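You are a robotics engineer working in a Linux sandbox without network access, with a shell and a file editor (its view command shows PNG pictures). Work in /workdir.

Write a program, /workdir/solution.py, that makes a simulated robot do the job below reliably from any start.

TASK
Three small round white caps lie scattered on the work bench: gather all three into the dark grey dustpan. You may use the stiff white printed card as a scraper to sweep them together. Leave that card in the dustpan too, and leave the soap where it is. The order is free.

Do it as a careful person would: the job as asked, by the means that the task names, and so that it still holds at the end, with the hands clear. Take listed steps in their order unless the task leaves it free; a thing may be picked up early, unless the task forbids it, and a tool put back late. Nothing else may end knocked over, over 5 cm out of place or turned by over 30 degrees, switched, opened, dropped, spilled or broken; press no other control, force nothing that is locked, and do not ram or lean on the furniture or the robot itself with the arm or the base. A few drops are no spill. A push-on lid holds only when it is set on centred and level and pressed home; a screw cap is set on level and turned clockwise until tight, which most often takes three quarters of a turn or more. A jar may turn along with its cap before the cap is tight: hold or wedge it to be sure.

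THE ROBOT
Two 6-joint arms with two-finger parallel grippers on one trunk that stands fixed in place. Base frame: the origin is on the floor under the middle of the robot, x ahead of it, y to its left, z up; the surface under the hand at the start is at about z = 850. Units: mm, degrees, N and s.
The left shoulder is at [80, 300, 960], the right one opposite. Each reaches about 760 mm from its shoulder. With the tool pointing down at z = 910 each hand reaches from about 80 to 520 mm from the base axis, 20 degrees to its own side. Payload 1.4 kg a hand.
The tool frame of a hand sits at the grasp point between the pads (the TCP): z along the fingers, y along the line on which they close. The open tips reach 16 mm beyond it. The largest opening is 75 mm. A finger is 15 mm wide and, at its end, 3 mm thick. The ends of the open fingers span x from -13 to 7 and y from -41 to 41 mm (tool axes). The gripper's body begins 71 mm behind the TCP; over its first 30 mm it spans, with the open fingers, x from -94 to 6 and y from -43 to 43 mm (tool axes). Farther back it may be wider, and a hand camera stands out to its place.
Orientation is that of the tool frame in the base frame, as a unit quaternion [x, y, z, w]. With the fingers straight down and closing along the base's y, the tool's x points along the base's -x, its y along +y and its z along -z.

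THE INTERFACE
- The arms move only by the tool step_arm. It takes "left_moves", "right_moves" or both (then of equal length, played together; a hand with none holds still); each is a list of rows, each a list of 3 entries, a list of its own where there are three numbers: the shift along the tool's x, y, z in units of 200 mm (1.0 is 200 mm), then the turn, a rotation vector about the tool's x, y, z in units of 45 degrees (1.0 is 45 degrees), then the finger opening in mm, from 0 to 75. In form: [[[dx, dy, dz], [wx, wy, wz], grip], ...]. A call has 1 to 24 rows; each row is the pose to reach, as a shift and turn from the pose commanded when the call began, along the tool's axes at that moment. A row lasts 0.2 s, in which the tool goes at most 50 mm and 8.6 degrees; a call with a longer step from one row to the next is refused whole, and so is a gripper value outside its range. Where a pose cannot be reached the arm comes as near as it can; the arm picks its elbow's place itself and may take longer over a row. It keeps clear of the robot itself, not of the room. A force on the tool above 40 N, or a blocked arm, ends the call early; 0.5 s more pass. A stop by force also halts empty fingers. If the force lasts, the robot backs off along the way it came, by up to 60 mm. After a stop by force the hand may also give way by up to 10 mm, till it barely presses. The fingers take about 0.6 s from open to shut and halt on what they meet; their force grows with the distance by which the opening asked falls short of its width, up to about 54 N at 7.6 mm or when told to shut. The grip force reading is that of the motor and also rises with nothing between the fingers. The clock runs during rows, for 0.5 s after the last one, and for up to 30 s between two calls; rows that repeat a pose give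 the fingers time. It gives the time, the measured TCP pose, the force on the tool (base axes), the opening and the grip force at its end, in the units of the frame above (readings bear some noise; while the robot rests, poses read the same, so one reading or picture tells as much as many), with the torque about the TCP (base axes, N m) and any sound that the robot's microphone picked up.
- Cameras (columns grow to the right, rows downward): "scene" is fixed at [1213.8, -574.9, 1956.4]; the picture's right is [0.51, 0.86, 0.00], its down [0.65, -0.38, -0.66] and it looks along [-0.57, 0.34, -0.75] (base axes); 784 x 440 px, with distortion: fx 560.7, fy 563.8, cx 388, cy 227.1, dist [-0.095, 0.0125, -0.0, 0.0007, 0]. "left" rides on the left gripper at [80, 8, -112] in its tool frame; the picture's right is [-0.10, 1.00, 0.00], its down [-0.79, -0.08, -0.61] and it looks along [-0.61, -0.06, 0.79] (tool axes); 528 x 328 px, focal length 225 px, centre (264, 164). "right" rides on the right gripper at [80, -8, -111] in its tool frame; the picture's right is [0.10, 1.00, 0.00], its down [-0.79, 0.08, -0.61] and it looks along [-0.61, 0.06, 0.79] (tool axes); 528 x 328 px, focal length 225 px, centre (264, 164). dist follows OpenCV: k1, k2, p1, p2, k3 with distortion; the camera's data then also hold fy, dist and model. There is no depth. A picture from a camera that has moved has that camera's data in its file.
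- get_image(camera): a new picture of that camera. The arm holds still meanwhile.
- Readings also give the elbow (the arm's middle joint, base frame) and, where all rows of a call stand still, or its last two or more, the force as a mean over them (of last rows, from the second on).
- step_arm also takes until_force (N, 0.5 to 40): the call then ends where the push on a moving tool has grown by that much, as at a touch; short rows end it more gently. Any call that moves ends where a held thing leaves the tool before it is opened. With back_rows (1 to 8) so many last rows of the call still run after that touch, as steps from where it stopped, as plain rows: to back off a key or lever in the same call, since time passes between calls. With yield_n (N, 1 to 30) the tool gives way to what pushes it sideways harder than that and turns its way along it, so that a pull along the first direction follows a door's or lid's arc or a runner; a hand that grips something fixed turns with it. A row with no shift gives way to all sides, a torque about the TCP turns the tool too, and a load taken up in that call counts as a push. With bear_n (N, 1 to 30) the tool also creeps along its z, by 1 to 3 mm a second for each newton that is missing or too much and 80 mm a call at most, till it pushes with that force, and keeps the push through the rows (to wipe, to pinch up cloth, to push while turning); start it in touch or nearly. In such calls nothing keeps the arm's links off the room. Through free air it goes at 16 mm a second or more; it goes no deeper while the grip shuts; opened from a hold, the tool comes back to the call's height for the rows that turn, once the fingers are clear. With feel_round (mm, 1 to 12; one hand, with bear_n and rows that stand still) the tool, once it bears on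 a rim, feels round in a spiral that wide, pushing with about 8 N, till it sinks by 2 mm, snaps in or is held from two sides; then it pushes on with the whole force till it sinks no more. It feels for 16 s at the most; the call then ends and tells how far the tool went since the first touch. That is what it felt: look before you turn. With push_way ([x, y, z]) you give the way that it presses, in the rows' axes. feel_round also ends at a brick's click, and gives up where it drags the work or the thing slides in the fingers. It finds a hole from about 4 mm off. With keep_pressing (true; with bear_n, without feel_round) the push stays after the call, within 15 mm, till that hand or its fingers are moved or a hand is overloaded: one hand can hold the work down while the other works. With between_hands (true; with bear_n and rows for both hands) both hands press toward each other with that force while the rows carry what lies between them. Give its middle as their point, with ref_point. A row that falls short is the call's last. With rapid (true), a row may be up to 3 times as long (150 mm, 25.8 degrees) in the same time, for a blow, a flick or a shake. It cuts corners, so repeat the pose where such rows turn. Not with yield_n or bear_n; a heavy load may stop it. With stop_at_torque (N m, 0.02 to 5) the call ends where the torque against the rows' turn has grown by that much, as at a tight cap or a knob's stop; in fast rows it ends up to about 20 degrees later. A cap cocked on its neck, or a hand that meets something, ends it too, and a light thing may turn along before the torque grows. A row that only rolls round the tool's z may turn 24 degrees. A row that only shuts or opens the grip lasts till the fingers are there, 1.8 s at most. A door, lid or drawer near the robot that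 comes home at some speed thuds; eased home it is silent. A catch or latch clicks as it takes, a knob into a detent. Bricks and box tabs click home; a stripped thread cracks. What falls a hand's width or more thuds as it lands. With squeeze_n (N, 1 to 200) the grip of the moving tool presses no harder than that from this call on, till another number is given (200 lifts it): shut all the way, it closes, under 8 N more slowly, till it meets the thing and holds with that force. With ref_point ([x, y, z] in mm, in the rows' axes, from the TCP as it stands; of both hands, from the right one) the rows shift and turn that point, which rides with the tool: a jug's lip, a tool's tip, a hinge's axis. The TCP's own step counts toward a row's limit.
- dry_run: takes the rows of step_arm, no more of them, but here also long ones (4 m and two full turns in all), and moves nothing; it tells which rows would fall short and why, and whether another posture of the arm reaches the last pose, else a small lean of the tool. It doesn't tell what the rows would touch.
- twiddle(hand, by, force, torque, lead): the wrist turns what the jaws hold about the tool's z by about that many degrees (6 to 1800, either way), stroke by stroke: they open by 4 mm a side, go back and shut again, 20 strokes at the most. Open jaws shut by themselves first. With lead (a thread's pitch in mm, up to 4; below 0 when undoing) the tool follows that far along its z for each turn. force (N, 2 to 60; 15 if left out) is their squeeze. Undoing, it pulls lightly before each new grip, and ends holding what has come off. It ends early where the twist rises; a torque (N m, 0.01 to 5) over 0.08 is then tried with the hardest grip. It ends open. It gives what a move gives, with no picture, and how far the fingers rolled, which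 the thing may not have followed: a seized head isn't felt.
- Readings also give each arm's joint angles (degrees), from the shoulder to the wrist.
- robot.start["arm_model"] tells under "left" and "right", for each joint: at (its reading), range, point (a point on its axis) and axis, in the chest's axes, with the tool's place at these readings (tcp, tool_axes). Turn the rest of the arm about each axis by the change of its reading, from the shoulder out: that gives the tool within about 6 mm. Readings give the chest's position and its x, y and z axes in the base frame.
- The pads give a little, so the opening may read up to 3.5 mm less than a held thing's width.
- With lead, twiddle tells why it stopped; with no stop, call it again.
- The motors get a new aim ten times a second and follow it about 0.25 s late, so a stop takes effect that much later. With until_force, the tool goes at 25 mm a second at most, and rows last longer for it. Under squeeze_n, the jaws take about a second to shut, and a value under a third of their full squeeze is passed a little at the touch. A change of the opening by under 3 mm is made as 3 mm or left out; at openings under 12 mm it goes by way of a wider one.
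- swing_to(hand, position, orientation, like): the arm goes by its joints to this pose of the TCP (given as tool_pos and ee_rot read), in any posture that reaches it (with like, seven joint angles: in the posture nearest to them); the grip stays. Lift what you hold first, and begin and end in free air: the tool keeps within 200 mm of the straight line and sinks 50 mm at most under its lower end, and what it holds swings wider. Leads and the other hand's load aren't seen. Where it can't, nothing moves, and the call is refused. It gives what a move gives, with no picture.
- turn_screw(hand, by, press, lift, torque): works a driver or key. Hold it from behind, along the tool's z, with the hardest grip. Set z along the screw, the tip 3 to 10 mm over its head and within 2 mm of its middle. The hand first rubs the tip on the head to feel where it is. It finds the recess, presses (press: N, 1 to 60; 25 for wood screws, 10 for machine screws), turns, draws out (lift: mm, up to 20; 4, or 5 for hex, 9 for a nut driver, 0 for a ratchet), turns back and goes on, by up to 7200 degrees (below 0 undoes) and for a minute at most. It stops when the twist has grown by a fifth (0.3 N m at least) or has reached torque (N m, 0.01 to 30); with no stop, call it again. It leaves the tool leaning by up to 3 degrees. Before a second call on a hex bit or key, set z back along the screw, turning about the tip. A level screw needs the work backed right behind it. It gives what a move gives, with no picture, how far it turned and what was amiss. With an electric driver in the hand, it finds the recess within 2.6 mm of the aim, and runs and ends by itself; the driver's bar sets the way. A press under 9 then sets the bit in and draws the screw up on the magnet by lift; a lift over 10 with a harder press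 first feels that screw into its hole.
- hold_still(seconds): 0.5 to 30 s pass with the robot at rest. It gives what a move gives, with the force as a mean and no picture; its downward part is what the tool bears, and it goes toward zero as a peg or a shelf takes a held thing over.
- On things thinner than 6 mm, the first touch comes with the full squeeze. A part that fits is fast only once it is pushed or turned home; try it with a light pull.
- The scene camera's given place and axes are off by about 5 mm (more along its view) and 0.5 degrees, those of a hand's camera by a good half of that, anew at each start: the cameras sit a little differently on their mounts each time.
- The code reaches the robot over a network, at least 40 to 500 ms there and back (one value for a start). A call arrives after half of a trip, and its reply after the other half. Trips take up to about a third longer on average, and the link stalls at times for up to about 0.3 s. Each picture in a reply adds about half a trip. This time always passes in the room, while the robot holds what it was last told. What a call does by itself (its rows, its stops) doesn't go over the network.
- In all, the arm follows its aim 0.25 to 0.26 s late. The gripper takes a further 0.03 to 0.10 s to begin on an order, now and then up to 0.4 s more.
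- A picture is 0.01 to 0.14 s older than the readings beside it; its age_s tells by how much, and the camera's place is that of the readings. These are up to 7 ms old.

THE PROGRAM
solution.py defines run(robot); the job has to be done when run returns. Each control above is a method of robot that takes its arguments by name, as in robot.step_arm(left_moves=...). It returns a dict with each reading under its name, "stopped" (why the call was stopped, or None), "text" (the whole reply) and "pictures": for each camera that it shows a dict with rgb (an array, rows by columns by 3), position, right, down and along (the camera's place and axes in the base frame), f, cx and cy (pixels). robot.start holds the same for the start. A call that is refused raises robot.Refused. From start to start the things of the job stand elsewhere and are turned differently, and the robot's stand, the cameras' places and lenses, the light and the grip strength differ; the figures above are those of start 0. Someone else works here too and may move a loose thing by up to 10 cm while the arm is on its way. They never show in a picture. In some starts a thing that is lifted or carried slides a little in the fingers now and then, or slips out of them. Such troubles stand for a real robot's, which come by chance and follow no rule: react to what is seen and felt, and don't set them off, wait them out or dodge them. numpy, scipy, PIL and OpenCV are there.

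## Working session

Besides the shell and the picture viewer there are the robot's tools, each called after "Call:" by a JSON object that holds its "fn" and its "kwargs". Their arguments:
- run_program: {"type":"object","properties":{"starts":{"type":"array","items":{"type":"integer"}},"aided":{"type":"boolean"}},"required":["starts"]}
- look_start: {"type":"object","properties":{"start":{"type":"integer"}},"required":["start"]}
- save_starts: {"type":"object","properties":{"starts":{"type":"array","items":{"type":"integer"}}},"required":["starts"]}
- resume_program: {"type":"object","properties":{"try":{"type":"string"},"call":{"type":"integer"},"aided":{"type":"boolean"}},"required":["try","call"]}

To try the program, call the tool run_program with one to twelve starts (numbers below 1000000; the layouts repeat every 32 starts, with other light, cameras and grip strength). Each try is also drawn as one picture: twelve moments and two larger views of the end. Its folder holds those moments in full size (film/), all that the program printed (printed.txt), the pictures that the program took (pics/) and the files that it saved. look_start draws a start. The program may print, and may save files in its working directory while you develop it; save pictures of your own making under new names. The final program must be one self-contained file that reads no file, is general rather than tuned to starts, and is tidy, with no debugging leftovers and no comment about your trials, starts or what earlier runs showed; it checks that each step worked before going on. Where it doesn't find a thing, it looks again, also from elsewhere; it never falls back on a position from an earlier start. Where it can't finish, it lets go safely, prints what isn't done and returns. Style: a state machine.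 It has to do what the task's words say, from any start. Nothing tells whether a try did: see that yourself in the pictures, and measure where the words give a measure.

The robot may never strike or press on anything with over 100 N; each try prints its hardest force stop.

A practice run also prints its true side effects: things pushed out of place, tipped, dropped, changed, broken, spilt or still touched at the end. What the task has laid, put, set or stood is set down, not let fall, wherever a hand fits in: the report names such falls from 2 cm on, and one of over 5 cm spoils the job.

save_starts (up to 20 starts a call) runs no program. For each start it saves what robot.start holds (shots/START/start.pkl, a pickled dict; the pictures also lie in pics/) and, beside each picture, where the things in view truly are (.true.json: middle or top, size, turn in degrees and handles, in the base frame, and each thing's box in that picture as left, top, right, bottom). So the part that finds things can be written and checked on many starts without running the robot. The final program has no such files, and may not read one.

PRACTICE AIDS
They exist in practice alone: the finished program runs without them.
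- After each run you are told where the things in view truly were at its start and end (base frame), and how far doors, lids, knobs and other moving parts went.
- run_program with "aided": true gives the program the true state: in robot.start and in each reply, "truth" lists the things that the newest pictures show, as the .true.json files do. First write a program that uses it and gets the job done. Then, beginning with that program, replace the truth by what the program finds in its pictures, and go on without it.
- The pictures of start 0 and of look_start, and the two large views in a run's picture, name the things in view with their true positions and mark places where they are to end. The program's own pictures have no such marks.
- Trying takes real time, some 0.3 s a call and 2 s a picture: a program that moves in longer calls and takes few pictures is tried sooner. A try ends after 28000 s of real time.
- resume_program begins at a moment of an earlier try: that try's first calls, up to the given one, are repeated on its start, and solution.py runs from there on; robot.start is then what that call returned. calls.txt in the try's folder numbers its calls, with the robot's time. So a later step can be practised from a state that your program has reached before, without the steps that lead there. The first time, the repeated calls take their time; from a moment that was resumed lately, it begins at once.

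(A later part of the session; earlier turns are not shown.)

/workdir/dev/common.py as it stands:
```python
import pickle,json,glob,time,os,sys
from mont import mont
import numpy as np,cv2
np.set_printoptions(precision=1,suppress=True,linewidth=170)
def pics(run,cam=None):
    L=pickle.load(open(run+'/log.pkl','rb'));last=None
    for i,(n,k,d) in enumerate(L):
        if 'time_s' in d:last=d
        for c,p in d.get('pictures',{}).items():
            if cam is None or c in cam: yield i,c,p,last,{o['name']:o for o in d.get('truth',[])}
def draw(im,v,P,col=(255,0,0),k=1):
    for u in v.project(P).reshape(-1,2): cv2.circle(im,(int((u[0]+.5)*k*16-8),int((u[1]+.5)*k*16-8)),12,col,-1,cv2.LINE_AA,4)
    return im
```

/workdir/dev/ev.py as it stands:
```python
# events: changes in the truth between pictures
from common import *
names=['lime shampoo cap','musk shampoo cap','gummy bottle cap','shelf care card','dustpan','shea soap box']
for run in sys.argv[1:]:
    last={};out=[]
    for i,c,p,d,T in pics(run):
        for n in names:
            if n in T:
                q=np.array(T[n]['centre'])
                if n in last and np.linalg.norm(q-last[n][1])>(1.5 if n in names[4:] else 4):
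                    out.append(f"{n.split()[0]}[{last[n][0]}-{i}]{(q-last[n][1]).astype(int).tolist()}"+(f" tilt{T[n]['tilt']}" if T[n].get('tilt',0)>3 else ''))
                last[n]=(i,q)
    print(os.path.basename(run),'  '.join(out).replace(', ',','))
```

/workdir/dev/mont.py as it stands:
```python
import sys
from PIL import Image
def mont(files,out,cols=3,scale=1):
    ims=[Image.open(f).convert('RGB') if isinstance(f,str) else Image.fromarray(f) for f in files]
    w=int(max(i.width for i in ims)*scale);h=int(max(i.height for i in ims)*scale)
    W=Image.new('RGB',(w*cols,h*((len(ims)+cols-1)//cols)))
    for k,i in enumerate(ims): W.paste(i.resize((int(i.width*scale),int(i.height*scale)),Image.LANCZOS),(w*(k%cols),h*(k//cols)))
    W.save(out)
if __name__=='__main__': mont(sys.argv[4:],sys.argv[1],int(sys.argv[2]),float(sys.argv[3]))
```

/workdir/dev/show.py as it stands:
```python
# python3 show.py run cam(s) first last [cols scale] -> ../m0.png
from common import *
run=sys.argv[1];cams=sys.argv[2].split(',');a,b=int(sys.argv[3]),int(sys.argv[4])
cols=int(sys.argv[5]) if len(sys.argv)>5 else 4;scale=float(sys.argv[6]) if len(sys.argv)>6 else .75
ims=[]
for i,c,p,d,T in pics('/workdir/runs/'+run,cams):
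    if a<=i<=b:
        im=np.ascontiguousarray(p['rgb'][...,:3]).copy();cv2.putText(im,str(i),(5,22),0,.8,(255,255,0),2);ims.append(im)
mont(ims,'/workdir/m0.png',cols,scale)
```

Call:
{"fn": "run_program", "kwargs": {"starts": [51,20,21,22,23,25,26,27,28,29,30,31], "aided": true}}

```text
start 51: the simulator could not run this start; take another

start 20: the program ran to its end; ended at 217 s after 135 calls; force stops 0; side effects: none; picture: runs/012_start20/film.png
truly, at the start (base frame, mm): lime shampoo cap middle [460.0, 20.0, 860.0], turned 90.0 degrees; dustpan middle [550.0, -308.0, 882.0], turned 90.0 degrees; gummy bottle cap middle [610.0, 170.0, 860.0], turned 90.0 degrees; musk shampoo cap middle [480.0, 140.0, 860.0], turned 90.0 degrees; shelf care card middle [600.0, 30.0, 914.0], turned 90.0 degrees; shea soap box middle [600.0, 30.0, 882.0], turned 90.0 degrees; dusty rose soap pack middle [780.0, 245.0, 879.0], turned 90.0 degrees; dusty lemon soap pack middle [790.0, 130.0, 878.0], turned 90.0 degrees; self-inking stamp middle [720.0, -470.0, 894.0], turned -90.0 degrees; stamp's sprung foot middle [720.0, -470.0, 869.0], slid to -0.0 (shut 0.0, open 12.0)
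truly, at the end (base frame, mm): lime shampoo cap middle [523.0, -252.0, 864.0], turned 58.0 degrees; dustpan middle [550.0, -308.0, 882.0], turned 90.0 degrees; gummy bottle cap middle [537.0, -295.0, 863.0], turned -39.0 degrees; musk shampoo cap middle [473.0, -270.0, 864.0], turned 29.0 degrees; shelf care card middle [615.0, -261.0, 854.0], turned 92.0 degrees
truly, parts that move: stamp's sprung foot slides from 0 (shut) to 12 (open) mm: -0 at the start, -0 to -0 on the way, -0 at the end; top pedestal drawer slides from 0 (shut) to 455 (open) mm: 0 at the start, 0 to 0 on the way, 0 at the end; scan key slides from 0 (shut) to 2 (open) mm: -0 at the start, -0 to -0 on the way, -0 at the end
Done: the three caps and the card lie in the dustpan.

start 21: the program ran to its end; ended at 457 s after 232 calls; force stops 0; side effects: none; picture: runs/012_start21/film.png
truly, at the start (base frame, mm): lime shampoo cap middle [360.0, 70.0, 860.0], turned 90.0 degrees; dustpan middle [405.0, -298.0, 882.0], turned 90.0 degrees; gummy bottle cap middle [510.0, 220.0, 860.0], turned 90.0 degrees; musk shampoo cap middle [380.0, 190.0, 860.0], turned 90.0 degrees; shelf care card middle [500.0, 80.0, 914.0], turned 90.0 degrees; shea soap box middle [500.0, 80.0, 882.0], turned 90.0 degrees; dusty rose soap pack middle [680.0, 295.0, 879.0], turned 90.0 degrees; self-inking stamp middle [620.0, -420.0, 894.0], turned -90.0 degrees; stamp's sprung foot middle [620.0, -420.0, 869.0], slid to -0.0 (shut 0.0, open 12.0); dusty lemon soap pack middle [690.0, 180.0, 878.0], turned 90.0 degrees; sticky herbal soap pack middle [680.0, -80.0, 878.0], turned 90.0 degrees; dusty aqua soap pack middle [670.0, 50.0, 878.0], turned 90.0 degrees; wad of shrink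 film middle [800.0, 353.0, 855.0], its own corners [[783.0, 341.0, 850.0], [818.0, 384.0, 858.0], [827.0, 362.0, 859.0], [775.0, 322.0, 852.0]], 24% lying open; scan key middle [800.0, -320.0, 879.0], slid to -0.0 (shut 0.0, open 2.0)
truly, at the end (base frame, mm): lime shampoo cap middle [329.0, -241.0, 864.0], turned 48.0 degrees; dustpan middle [405.0, -298.0, 882.0], turned 90.0 degrees; gummy bottle cap middle [457.0, -232.0, 864.0], turned -28.0 degrees; musk shampoo cap middle [350.0, -286.0, 863.0], turned 115.0 degrees; shelf care card middle [442.0, -253.0, 854.0], turned -6.0 degrees
truly, parts that move: stamp's sprung foot slides from 0 (shut) to 12 (open) mm: -0 at the start, -0 to -0 on the way, -0 at the end; scan key slides from 0 (shut) to 2 (open) mm: -0 at the start, -0 to -0 on the way, -0 at the end; kitchen scale tare button slides from 0 (shut) to 2 (open) mm: -0 at the start, -0 to -0 on the way, -0 at the end
take_card: the card is not where it was
lay_card: no place for the card in the pan is within reach
lay_card: no place for the card in the pan is within reach
lay_card: no place for the card in the pan is within reach
take_card: the card is not where it was
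Done: the three caps and the card lie in the dustpan.

start 22: the program ran to its end; ended at 252 s after 140 calls; force stops 0; side effects: none; picture: runs/012_start22/film.png
truly, at the start (base frame, mm): lime shampoo cap middle [460.0, -30.0, 860.0], turned 90.0 degrees; dustpan middle [489.0, -374.0, 882.0], turned 85.0 degrees; gummy bottle cap middle [610.0, 120.0, 860.0], turned 90.0 degrees; musk shampoo cap middle [480.0, 90.0, 860.0], turned 90.0 degrees; shelf care card middle [600.0, -20.0, 914.0], turned 90.0 degrees; shea soap box middle [600.0, -20.0, 882.0], turned 90.0 degrees; self-inking stamp middle [720.0, -520.0, 894.0], turned -90.0 degrees; stamp's sprung foot middle [720.0, -520.0, 869.0], slid to -0.0 (shut 0.0, open 12.0); dusty rose soap pack middle [780.0, 195.0, 879.0], turned 90.0 degrees; sticky herbal soap pack middle [780.0, -180.0, 878.0], turned 90.0 degrees; dusty aqua soap pack middle [770.0, -50.0, 878.0], turned 90.0 degrees; dusty lemon soap pack middle [790.0, 80.0, 878.0], turned 90.0 degrees
truly, at the end (base frame, mm): lime shampoo cap middle [482.0, -321.0, 864.0], turned 53.0 degrees; dustpan middle [489.0, -371.0, 882.0], turned 84.0 degrees; gummy bottle cap middle [445.0, -368.0, 863.0], turned 76.0 degrees; musk shampoo cap middle [417.0, -302.0, 864.0], turned 43.0 degrees; shelf care card middle [556.0, -318.0, 854.0], turned 88.0 degrees
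truly, parts that move: stamp's sprung foot slides from 0 (shut) to 12 (open) mm: -0 at the start, -0 to -0 on the way, -0 at the end; scan key slides from 0 (shut) to 2 (open) mm: -0 at the start, -0 to -0 on the way, -0 at the end; kitchen scale tare button slides from 0 (shut) to 2 (open) mm: -0 at the start, -0 to -0 on the way, -0 at the end
Done: the three caps and the card lie in the dustpan.

start 23: the program ran to its end; ended at 233 s after 139 calls; force stops 0; side effects: none; picture: runs/012_start23/film.png
truly, at the start (base frame, mm): lime shampoo cap middle [410.0, 70.0, 860.0], turned 90.0 degrees; dustpan middle [502.0, -260.0, 882.0], turned 87.0 degrees; gummy bottle cap middle [560.0, 220.0, 860.0], turned 90.0 degrees; musk shampoo cap middle [430.0, 190.0, 860.0], turned 90.0 degrees; shelf care card middle [550.0, 80.0, 914.0], turned 90.0 degrees; shea soap box middle [550.0, 80.0, 882.0], turned 90.0 degrees; self-inking stamp middle [670.0, -420.0, 894.0], turned -90.0 degrees; stamp's sprung foot middle [670.0, -420.0, 869.0], slid to -0.0 (shut 0.0, open 12.0); dusty rose soap pack middle [730.0, 295.0, 879.0], turned 90.0 degrees; dusty lemon soap pack middle [740.0, 180.0, 878.0], turned 90.0 degrees; sticky herbal soap pack middle [730.0, -80.0, 878.0], turned 90.0 degrees; dusty aqua soap pack middle [720.0, 50.0, 878.0], turned 90.0 degrees; scan key middle [850.0, -320.0, 879.0], slid to -0.0 (shut 0.0, open 2.0)
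truly, at the end (base frame, mm): lime shampoo cap middle [482.0, -213.0, 864.0], turned 53.0 degrees; dustpan middle [502.0, -260.0, 882.0], turned 87.0 degrees; gummy bottle cap middle [580.0, -218.0, 864.0], turned 27.0 degrees; musk shampoo cap middle [429.0, -193.0, 864.0], turned 23.0 degrees; shelf care card middle [555.0, -220.0, 854.0], turned 87.0 degrees
truly, parts that move: stamp's sprung foot slides from 0 (shut) to 12 (open) mm: -0 at the start, -0 to -0 on the way, -0 at the end; scan key slides from 0 (shut) to 2 (open) mm: -0 at the start, -0 to -0 on the way, -0 at the end; kitchen scale tare button slides from 0 (shut) to 2 (open) mm: -0 at the start, -0 to -0 on the way, -0 at the end; top pedestal drawer slides from 0 (shut) to 455 (open) mm: 0 at the start, 0 to 0 on the way, 0 at the end
Done: the three caps and the card lie in the dustpan.

start 25: the program ran to its end; ended at 210 s after 127 calls; force stops 0; side effects: none; picture: runs/012_start25/film.png
truly, at the start (base frame, mm): lime shampoo cap middle [460.0, 20.0, 860.0], turned 90.0 degrees; dustpan middle [550.0, -308.0, 882.0], turned 90.0 degrees; gummy bottle cap middle [610.0, 170.0, 860.0], turned 90.0 degrees; musk shampoo cap middle [480.0, 140.0, 860.0], turned 90.0 degrees; shelf care card middle [600.0, 30.0, 914.0], turned 90.0 degrees; shea soap box middle [600.0, 30.0, 882.0], turned 90.0 degrees; dusty rose soap pack middle [780.0, 245.0, 879.0], turned 90.0 degrees; dusty lemon soap pack middle [790.0, 130.0, 878.0], turned 90.0 degrees; self-inking stamp middle [720.0, -470.0, 894.0], turned -90.0 degrees; stamp's sprung foot middle [720.0, -470.0, 869.0], slid to -0.0 (shut 0.0, open 12.0)
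truly, at the end (base frame, mm): lime shampoo cap middle [511.0, -263.0, 864.0], turned 56.0 degrees; dustpan middle [550.0, -306.0, 882.0], turned 89.0 degrees; gummy bottle cap middle [595.0, -261.0, 864.0], turned 33.0 degrees; musk shampoo cap middle [457.0, -276.0, 864.0], turned 39.0 degrees; shelf care card middle [593.0, -264.0, 854.0], turned 88.0 degrees
truly, parts that move: stamp's sprung foot slides from 0 (shut) to 12 (open) mm: -0 at the start, -0 to -0 on the way, -0 at the end; scan key slides from 0 (shut) to 2 (open) mm: -0 at the start, -0 to -0 on the way, -0 at the end; kitchen scale tare button slides from 0 (shut) to 2 (open) mm: -0 at the start, -0 to -0 on the way, -0 at the end
Done: the three caps and the card lie in the dustpan.

start 26: the program ran to its end; ended at 222 s after 131 calls; force stops 0; side effects: none; picture: runs/012_start26/film.png
truly, at the start (base frame, mm): lime shampoo cap middle [410.0, 70.0, 860.0], turned 90.0 degrees; dustpan middle [500.0, -258.0, 882.0], turned 90.0 degrees; gummy bottle cap middle [560.0, 220.0, 860.0], turned 90.0 degrees; musk shampoo cap middle [430.0, 190.0, 860.0], turned 90.0 degrees; shelf care card middle [550.0, 80.0, 914.0], turned 90.0 degrees; shea soap box middle [550.0, 80.0, 882.0], turned 90.0 degrees; self-inking stamp middle [670.0, -420.0, 894.0], turned -90.0 degrees; stamp's sprung foot middle [670.0, -420.0, 869.0], slid to -0.0 (shut 0.0, open 12.0); dusty rose soap pack middle [730.0, 295.0, 879.0], turned 90.0 degrees; dusty lemon soap pack middle [740.0, 180.0, 878.0], turned 90.0 degrees; sticky herbal soap pack middle [730.0, -80.0, 878.0], turned 90.0 degrees; dusty aqua soap pack middle [720.0, 50.0, 878.0], turned 90.0 degrees
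truly, at the end (base frame, mm): lime shampoo cap middle [471.0, -209.0, 864.0], turned 57.0 degrees; dustpan middle [499.0, -258.0, 882.0], turned 90.0 degrees; gummy bottle cap middle [437.0, -253.0, 863.0], turned 123.0 degrees; musk shampoo cap middle [418.0, -187.0, 864.0], turned 25.0 degrees; shelf care card middle [555.0, -215.0, 854.0], turned 91.0 degrees
truly, parts that move: stamp's sprung foot slides from 0 (shut) to 12 (open) mm: -0 at the start, -0 to -0 on the way, -0 at the end
Done: the three caps and the card lie in the dustpan.

start 27: the program ran to its end; ended at 252 s after 129 calls; force stops 0; side effects: none; picture: runs/012_start27/film.png
truly, at the start (base frame, mm): lime shampoo cap middle [460.0, 20.0, 860.0], turned 90.0 degrees; dustpan middle [521.0, -264.0, 882.0], turned 78.0 degrees; gummy bottle cap middle [610.0, 170.0, 860.0], turned 90.0 degrees; musk shampoo cap middle [480.0, 140.0, 860.0], turned 90.0 degrees; shelf care card middle [600.0, 30.0, 914.0], turned 90.0 degrees; shea soap box middle [600.0, 30.0, 882.0], turned 90.0 degrees; dusty rose soap pack middle [780.0, 245.0, 879.0], turned 90.0 degrees; dusty lemon soap pack middle [790.0, 130.0, 878.0], turned 90.0 degrees; self-inking stamp middle [720.0, -470.0, 894.0], turned -90.0 degrees; stamp's sprung foot middle [720.0, -470.0, 869.0], slid to -0.0 (shut 0.0, open 12.0)
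truly, at the end (base frame, mm): lime shampoo cap middle [503.0, -203.0, 864.0], turned 63.0 degrees; dustpan middle [521.0, -264.0, 882.0], turned 77.0 degrees; gummy bottle cap middle [606.0, -227.0, 864.0], turned 40.0 degrees; musk shampoo cap middle [462.0, -178.0, 864.0], turned 35.0 degrees; shelf care card middle [585.0, -235.0, 854.0], turned 78.0 degrees
truly, parts that move: stamp's sprung foot slides from 0 (shut) to 12 (open) mm: -0 at the start, -0 to -0 on the way, -0 at the end; scan key slides from 0 (shut) to 2 (open) mm: -0 at the start, -0 to -0 on the way, -0 at the end; kitchen scale tare button slides from 0 (shut) to 2 (open) mm: -0 at the start, -0 to -0 on the way, -0 at the end
Done: the three caps and the card lie in the dustpan.

start 28: the program ran to its end; ended at 229 s after 127 calls; force stops 0; side effects: none; picture: runs/012_start28/film.png
truly, at the start (base frame, mm): lime shampoo cap middle [410.0, 20.0, 860.0], turned 90.0 degrees; dustpan middle [498.0, -349.0, 882.0], turned 85.0 degrees; gummy bottle cap middle [560.0, 170.0, 860.0], turned 90.0 degrees; musk shampoo cap middle [430.0, 140.0, 860.0], turned 90.0 degrees; shelf care card middle [550.0, 30.0, 914.0], turned 90.0 degrees; shea soap box middle [550.0, 30.0, 882.0], turned 90.0 degrees; self-inking stamp middle [670.0, -470.0, 894.0], turned -90.0 degrees; stamp's sprung foot middle [670.0, -470.0, 869.0], slid to -0.0 (shut 0.0, open 12.0); dusty rose soap pack middle [730.0, 245.0, 879.0], turned 90.0 degrees; sticky herbal soap pack middle [730.0, -130.0, 878.0], turned 90.0 degrees; dusty lemon soap pack middle [740.0, 130.0, 878.0], turned 90.0 degrees; dusty aqua soap pack middle [720.0, 0.0, 878.0], turned 90.0 degrees
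truly, at the end (base frame, mm): lime shampoo cap middle [467.0, -303.0, 864.0], turned 49.0 degrees; dustpan middle [498.0, -349.0, 882.0], turned 85.0 degrees; gummy bottle cap middle [570.0, -311.0, 864.0], turned 24.0 degrees; musk shampoo cap middle [418.0, -315.0, 864.0], turned 33.0 degrees; shelf care card middle [551.0, -315.0, 854.0], turned 85.0 degrees
truly, parts that move: stamp's sprung foot slides from 0 (shut) to 12 (open) mm: -0 at the start, -0 to -0 on the way, -0 at the end; scan key slides from 0 (shut) to 2 (open) mm: -0 at the start, -0 to -0 on the way, -0 at the end; print key slides from 0 (shut) to 2 (open) mm: -0 at the start, -0 to -0 on the way, -0 at the end; kitchen scale tare button slides from 0 (shut) to 2 (open) mm: -0 at the start, -0 to -0 on the way, -0 at the end; top pedestal drawer slides from 0 (shut) to 455 (open) mm: 0 at the start, 0 to 0 on the way, 0 at the end
Done: the three caps and the card lie in the dustpan.

start 29: the program ran to its end; ended at 322 s after 185 calls; force stops 0; side effects: none; picture: runs/012_start29/film.png
truly, at the start (base frame, mm): lime shampoo cap middle [460.0, 20.0, 860.0], turned 90.0 degrees; dustpan middle [517.0, -254.0, 882.0], turned 85.0 degrees; gummy bottle cap middle [610.0, 170.0, 860.0], turned 90.0 degrees; musk shampoo cap middle [480.0, 140.0, 860.0], turned 90.0 degrees; shelf care card middle [600.0, 30.0, 914.0], turned 90.0 degrees; shea soap box middle [600.0, 30.0, 882.0], turned 90.0 degrees; dusty rose soap pack middle [780.0, 245.0, 879.0], turned 90.0 degrees; dusty lemon soap pack middle [790.0, 130.0, 878.0], turned 90.0 degrees; self-inking stamp middle [720.0, -470.0, 894.0], turned -90.0 degrees; stamp's sprung foot middle [720.0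, -470.0, 869.0], slid to -0.0 (shut 0.0, open 12.0)
truly, at the end (base frame, mm): lime shampoo cap middle [472.0, -192.0, 864.0], turned 65.0 degrees; dustpan middle [517.0, -254.0, 882.0], turned 85.0 degrees; gummy bottle cap middle [447.0, -184.0, 870.0], turned 84.0 degrees; musk shampoo cap middle [419.0, -205.0, 864.0], turned 33.0 degrees; shelf care card middle [564.0, -218.0, 854.0], turned 86.0 degrees
truly, parts that move: stamp's sprung foot slides from 0 (shut) to 12 (open) mm: -0 at the start, -0 to -0 on the way, -0 at the end; scan key slides from 0 (shut) to 2 (open) mm: -0 at the start, -0 to -0 on the way, -0 at the end; kitchen scale tare button slides from 0 (shut) to 2 (open) mm: -0 at the start, -0 to -0 on the way, -0 at the end
Done: the three caps and the card lie in the dustpan.

start 30: the program ran to its end; ended at 215 s after 132 calls; force stops 0; side effects: none; picture: runs/012_start30/film.png
truly, at the start (base frame, mm): lime shampoo cap middle [410.0, 70.0, 860.0], turned 90.0 degrees; dustpan middle [500.0, -255.0, 882.0], turned 90.0 degrees; gummy bottle cap middle [560.0, 220.0, 860.0], turned 90.0 degrees; musk shampoo cap middle [430.0, 190.0, 860.0], turned 90.0 degrees; shelf care card middle [550.0, 80.0, 914.0], turned 90.0 degrees; shea soap box middle [550.0, 80.0, 882.0], turned 90.0 degrees; self-inking stamp middle [670.0, -420.0, 894.0], turned -90.0 degrees; stamp's sprung foot middle [670.0, -420.0, 869.0], slid to -0.0 (shut 0.0, open 12.0); dusty rose soap pack middle [730.0, 295.0, 879.0], turned 90.0 degrees; dusty lemon soap pack middle [740.0, 180.0, 878.0], turned 90.0 degrees; sticky herbal soap pack middle [730.0, -80.0, 878.0], turned 90.0 degrees; dusty aqua soap pack middle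 [720.0, 50.0, 878.0], turned 90.0 degrees
truly, at the end (base frame, mm): lime shampoo cap middle [469.0, -196.0, 864.0], turned 58.0 degrees; dustpan middle [500.0, -254.0, 882.0], turned 90.0 degrees; gummy bottle cap middle [565.0, -187.0, 864.0], turned -10.0 degrees; musk shampoo cap middle [420.0, -215.0, 864.0], turned 36.0 degrees; shelf care card middle [559.0, -205.0, 854.0], turned 91.0 degrees
truly, parts that move: stamp's sprung foot slides from 0 (shut) to 12 (open) mm: -0 at the start, -0 to -0 on the way, -0 at the end; scan key slides from 0 (shut) to 2 (open) mm: -0 at the start, -0 to -0 on the way, -0 at the end; kitchen scale tare button slides from 0 (shut) to 2 (open) mm: -0 at the start, -0 to -0 on the way, -0 at the end
Done: the three caps and the card lie in the dustpan.

start 31: the program ran to its end; ended at 206 s after 129 calls; force stops 0; side effects: none; picture: runs/012_start31/film.png
truly, at the start (base frame, mm): lime shampoo cap middle [460.0, -30.0, 860.0], turned 90.0 degrees; dustpan middle [517.0, -321.0, 882.0], turned 108.0 degrees; gummy bottle cap middle [610.0, 120.0, 860.0], turned 90.0 degrees; musk shampoo cap middle [480.0, 90.0, 860.0], turned 90.0 degrees; shelf care card middle [600.0, -20.0, 914.0], turned 90.0 degrees; shea soap box middle [600.0, -20.0, 882.0], turned 90.0 degrees; dusty rose soap pack middle [780.0, 195.0, 879.0], turned 90.0 degrees
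truly, at the end (base frame, mm): lime shampoo cap middle [478.0, -271.0, 864.0], turned 61.0 degrees; dustpan middle [517.0, -320.0, 882.0], turned 108.0 degrees; gummy bottle cap middle [405.0, -263.0, 864.0], turned 59.0 degrees; musk shampoo cap middle [491.0, -311.0, 864.0], turned -30.0 degrees; shelf care card middle [563.0, -258.0, 854.0], turned 108.0 degrees
truly, parts that move: stamp's sprung foot slides from 0 (shut) to 12 (open) mm: -0 at the start, -0 to -0 on the way, -0 at the end; scan key slides from 0 (shut) to 2 (open) mm: -0 at the start, -0 to -0 on the way, -0 at the end
Done: the three caps and the card lie in the dustpan.
```

```bash
cd /workdir/dev; python3 ev.py ../runs/012_start2[19]; cut -c1-150 ../runs/012_start21/dbg.txt | grep -v -E "STATE [dl][eo]|\] caps|\] pan " | head -64; echo; cut -c1-190 ../runs/012_start29/dbg.txt | grep -v -E "STATE [dl][eo]|\] pan |sight" | tail -42
```

```text
012_start21 shelf[28-31][0,-1,27] tilt15  shelf[32-35][-45,-310,12] tilt53  shelf[37-44][46,309,-39]  shelf[52-55][1,0,26] tilt14  shelf[56-59][-42,-323,0] tilt38  lime[61-68][-19,-6,0]  shelf[61-68][44,323,-26]  shelf[78-81][-3,1,23] tilt12  shelf[82-85][-70,-313,7] tilt39  shelf[87-94][73,313,-30]  musk[102-107][-33,4,0]  shelf[117-120][-2,2,23] tilt12  shelf[121-124][-68,-338,29] tilt46  shelf[124-131][7,5,-112]  lime[140-143][-8,-305,36]  lime[143-148][1,-1,-32]  musk[158-166][0,-129,0]  musk[178-181][5,-352,56] tilt5  musk[181-186][-3,0,-53]  gummy[199-207][-159,-144,0]  gummy[221-224][107,-310,37]  gummy[224-229][1,0,-33]
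012_start29 shelf[15-18][0,-1,26] tilt12  shelf[19-22][-38,-246,5] tilt45  shelf[22-29][1,-1,-91]  lime[38-41][10,-211,30]  lime[41-46][1,1,-26]  musk[56-64][-18,-126,0]  musk[76-79][-41,-214,54]  musk[79-84][2,-2,-50]  gummy[97-105][-148,-158,0]  gummy[117-120][98,-215,40]  gummy[121-124][-98,11,16]  musk[124-129][-5,-2,0]  gummy[124-129][-15,7,-45] tilt90
[0] STATE prepare
[3] mount [-0.4  0.4 -0.7]
[6] mount [ 0.8  2.5 -0.4]
[7] card 0.91 [504.6  76.2 914. ] 89.29264765196129
[7] STATE take_card
[7] how (3, 0, 6, -90)
[10] sight 0.86 [492.7  86.4 917. ] [ 7.5  0.3 -1.9] err [-9.7 20.6 83.7]
[12] sight 0.89 [491.9  84.3 917.4] [ 8.  -0.7  0.7] err [ 4.9  0.5 42.9]
[15] sight 0.34 [495.9  80.  915.6] [ 4.1 -1.5  0.3] err [ 1.7 -3.1  5.8]
[15] take_card: the card is not where it was
[15] STATE recover
[20] card 0.91 [504.6  76.2 914. ] 89.2263715434163
[20] STATE take_card
[20] how (3, 15, -12, 90)
[23] sight 0.97 [494.1  87.3 931.2] [ 7.2  1.  -1. ] err [ 1.2 -4.3 89. ]
[25] sight 0.91 [493.3  82.3 930.9] [7.6 0.4 0.8] err [-10.5  -2.2  43.9]
[28] sight 0.79 [491.1  81.5 932.6] [ 7.1 -0.2  3.1] err [-1.8 -0.7 -1.8]
[31] left behind 0.44
[31] STATE lay_card
[32] rest [ 13.5 -34.6  76.8] [ 0.6  0.2 -0.8] held [-0.1 -0.  41.9]
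[35] held 0.91 [-14.    9.5   0.1] [-3.9  1.3  2.8]
[35] STATE lay_card
[36] lay_card: no place for the card in the pan is within reach
[36] STATE recover
[37] STATE put_back
[44] card 0.92 [506.6  74.3 914. ] 88.3915502145765
[44] STATE take_card
[44] how (3, 15, 6, -90)
[47] sight 0.83 [492.3  87.  921.5] [ 7.2  1.2 -1.6] err [ -7.2  27.2 101.6]
[49] sight 0.82 [494.9  84.2 919.8] [ 7.3  0.5 -1.3] err [ 7.2  4.7 47.2]
[52] sight 0.74 [493.6  81.4 921.6] [ 6.6  0.8 -2.7] err [ 2.2  1.  -2.3]
[55] left behind 0.32
[55] STATE lay_card
[56] rest [  4.5 -22.   58.7] [ 0.8  0.2 -0.6] held [ 6.2  0.  39.9]
[59] held 0.94 [-2.   3.4 -0.1] [-4.5  1.   3. ]
[59] STATE lay_card
[60] lay_card: no place for the card in the pan is within reach
[60] STATE recover
[61] STATE put_back
[68] card 0.92 [509.1  72.8 914. ] 87.21162211736777
[68] STATE take_card
[68] how (0, 0, 22, 90)
[71] sight 0.92 [505.4  71.9 931.3] [ 2.7  1.9 -1.4] err [ -7.8 -13.5  83.3]
[73] sight 0.87 [495.5  68.6 929.2] [2.5 2.4 1.6] err [ 9.6 -3.6 40. ]
[76] sight 0.87 [494.1  71.1 928.2] [2.3 2.6 2.2] err [-2.2 -0.4  3.6]
[78] sight 0.89 [494.4  71.3 928. ] [2.3 2.6 2.2] err [ 1.2 -0.3  0.4]
[81] left behind 0.31
[81] STATE lay_card
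[82] rest [49.9 18.8 81.2] [ 0.8 -0.  -0.6] held [-20.8  -0.   67.9]
[85] held 0.94 [-12.1  -4.   -0.2] [-4.9  2.6  0.1]
[85] STATE lay_card
[86] lay_card: no place for the card in the pan is within reach
[86] STATE recover
[87] STATE put_back
[94] card 0.92 [509.7  74.6 914. ] 85.33329723270693
[94] STATE take_card
[94] how (3, 0, -12, -90)
[97] sight 0.76 [497.1  85.5 913. ] [ 7.6  0.4 -1.8] err [-10.2  30.7 107.2]
[99] sight 0.84 [495.3  78.8 913.4] [ 8.1 -0.4  0.2] err [12.4  2.  44.7]
[102] sight 0.50 [492.4  61.8 916.2] [ 8.8 -0.7  3.5] err [16.7 -1.9 -1.6]
[102] take_card: the card is not where it was
[102] STATE recover
[107] card 0.91 [509.8  74.6 914. ] 85.33455096506287
[107] STATE take_card

[116] STATE set_cap
[117] spot [ 559.4 -213.5  854. ] [ 12. -51.   4.] 9.809173788129321 lift 26.0
[120] STATE set_cap
[121] spot [ 461.2 -197.8  853.9] [ 12. -51.   4.] 14.283908523318516 lift 48.0
[126] down [ 1.  -0.4 12.2] width 31.4
[129] set 0.51 [ 8.1 -2.5  3.9]
[132] card 0.81 [ 560.9 -219.7  852. ] 85.9082991013421
[132] caps [(0.69, [418.0, -205.0]), (0.62, [472.0, -192.0]), (0.39, [338.0, 292.0]), (0.38, [705.0, 338.0]), (0.37, [752.0, -465.0]), (0.34, [362.0, -190.0]), (0.34, [750.0, -438.0]), (0.34
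[132] STATE search
[135] caps [(0.62, [477.0, -201.0]), (0.35, [659.0, 44.0])]
[135] STATE search
[139] caps [(0.33, [355.0, 482.0]), (0.32, [288.0, 428.0]), (0.3, [330.0, 292.0])]
[139] STATE search
[142] caps []
[142] STATE search
[146] caps [(0.6, [482.0, -202.0]), (0.44, [428.0, -215.0]), (0.33, [440.0, -282.0])]
[146] STATE search
[149] caps [(0.41, [478.0, -202.0]), (0.33, [720.0, -125.0]), (0.32, [748.0, -110.0])]
[149] STATE search
[152] caps [(0.58, [478.0, -198.0]), (0.45, [452.0, -190.0]), (0.41, [550.0, -265.0]), (0.34, [345.0, 55.0]), (0.31, [300.0, 70.0]), (0.3, [550.0, -175.0])]
[152] STATE search
[155] caps [(0.4, [720.0, -118.0]), (0.34, [735.0, -152.0]), (0.34, [658.0, 28.0]), (0.31, [378.0, 180.0]), (0.31, [742.0, 18.0])]
[155] STATE search
[159] caps [(0.33, [300.0, 115.0])]
[159] STATE search
[162] caps []
[162] STATE search
[164] card 0.81 [ 560.9 -219.7  852. ] 85.89347901559373
[164] caps [(0.7, [418.0, -202.0]), (0.64, [472.0, -192.0]), (0.4, [362.0, -190.0]), (0.4, [335.0, 278.0]), (0.39, [752.0, -465.0]), (0.37, [750.0, -440.0]), (0.35, [332.0, -368.0]), (0.32, 
[164] STATE search
[167] caps [(0.58, [488.0, -198.0]), (0.41, [430.0, -210.0]), (0.37, [555.0, -272.0]), (0.33, [370.0, 20.0]), (0.33, [318.0, -290.0]), (0.32, [350.0, -202.0]), (0.31, [295.0, -235.0]), (0.3,
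[167] STATE search
[170] caps [(0.77, [480.0, -201.0])]
[170] STATE search
[174] caps [(0.33, [328.0, 290.0]), (0.32, [352.0, 480.0])]
[174] STATE search
[178] caps [(0.59, [482.0, -202.0]), (0.44, [428.0, -215.0]), (0.31, [495.0, -288.0])]
[178] STATE search
[181] caps [(0.43, [478.0, -202.0]), (0.33, [720.0, -125.0])]
[181] STATE search
[184] caps [(0.51, [475.0, -198.0]), (0.39, [550.0, -265.0]), (0.34, [552.0, -230.0]), (0.33, [342.0, 52.0]), (0.3, [522.0, -212.0])]
[185] Done: the three caps and the card lie in the dustpan.
```

```bash
cd /workdir/dev; python3 show.py 012_start21 right 8 22 4 .75; mv ../m0.png ../m1.png; python3 - <<'E'
from common import *
a=[p['rgb'] for i,c,p,d,T in pics('../runs/012_start21',['scene'])][1];b=[p['rgb'] for i,c,p,d,T in pics('../runs/012_start29',['scene'])][-1]
mont([a,b],'../m0.png',2)
from PIL import Image
A,B=Image.open('../m0.png'),Image.open('../m1.png');W=Image.new('RGB',(max(A.width,B.width),A.height+B.height));W.paste(A);W.paste(B,(0,A.height));W.save('../m0.png')
E
```

```text
(no output)
```

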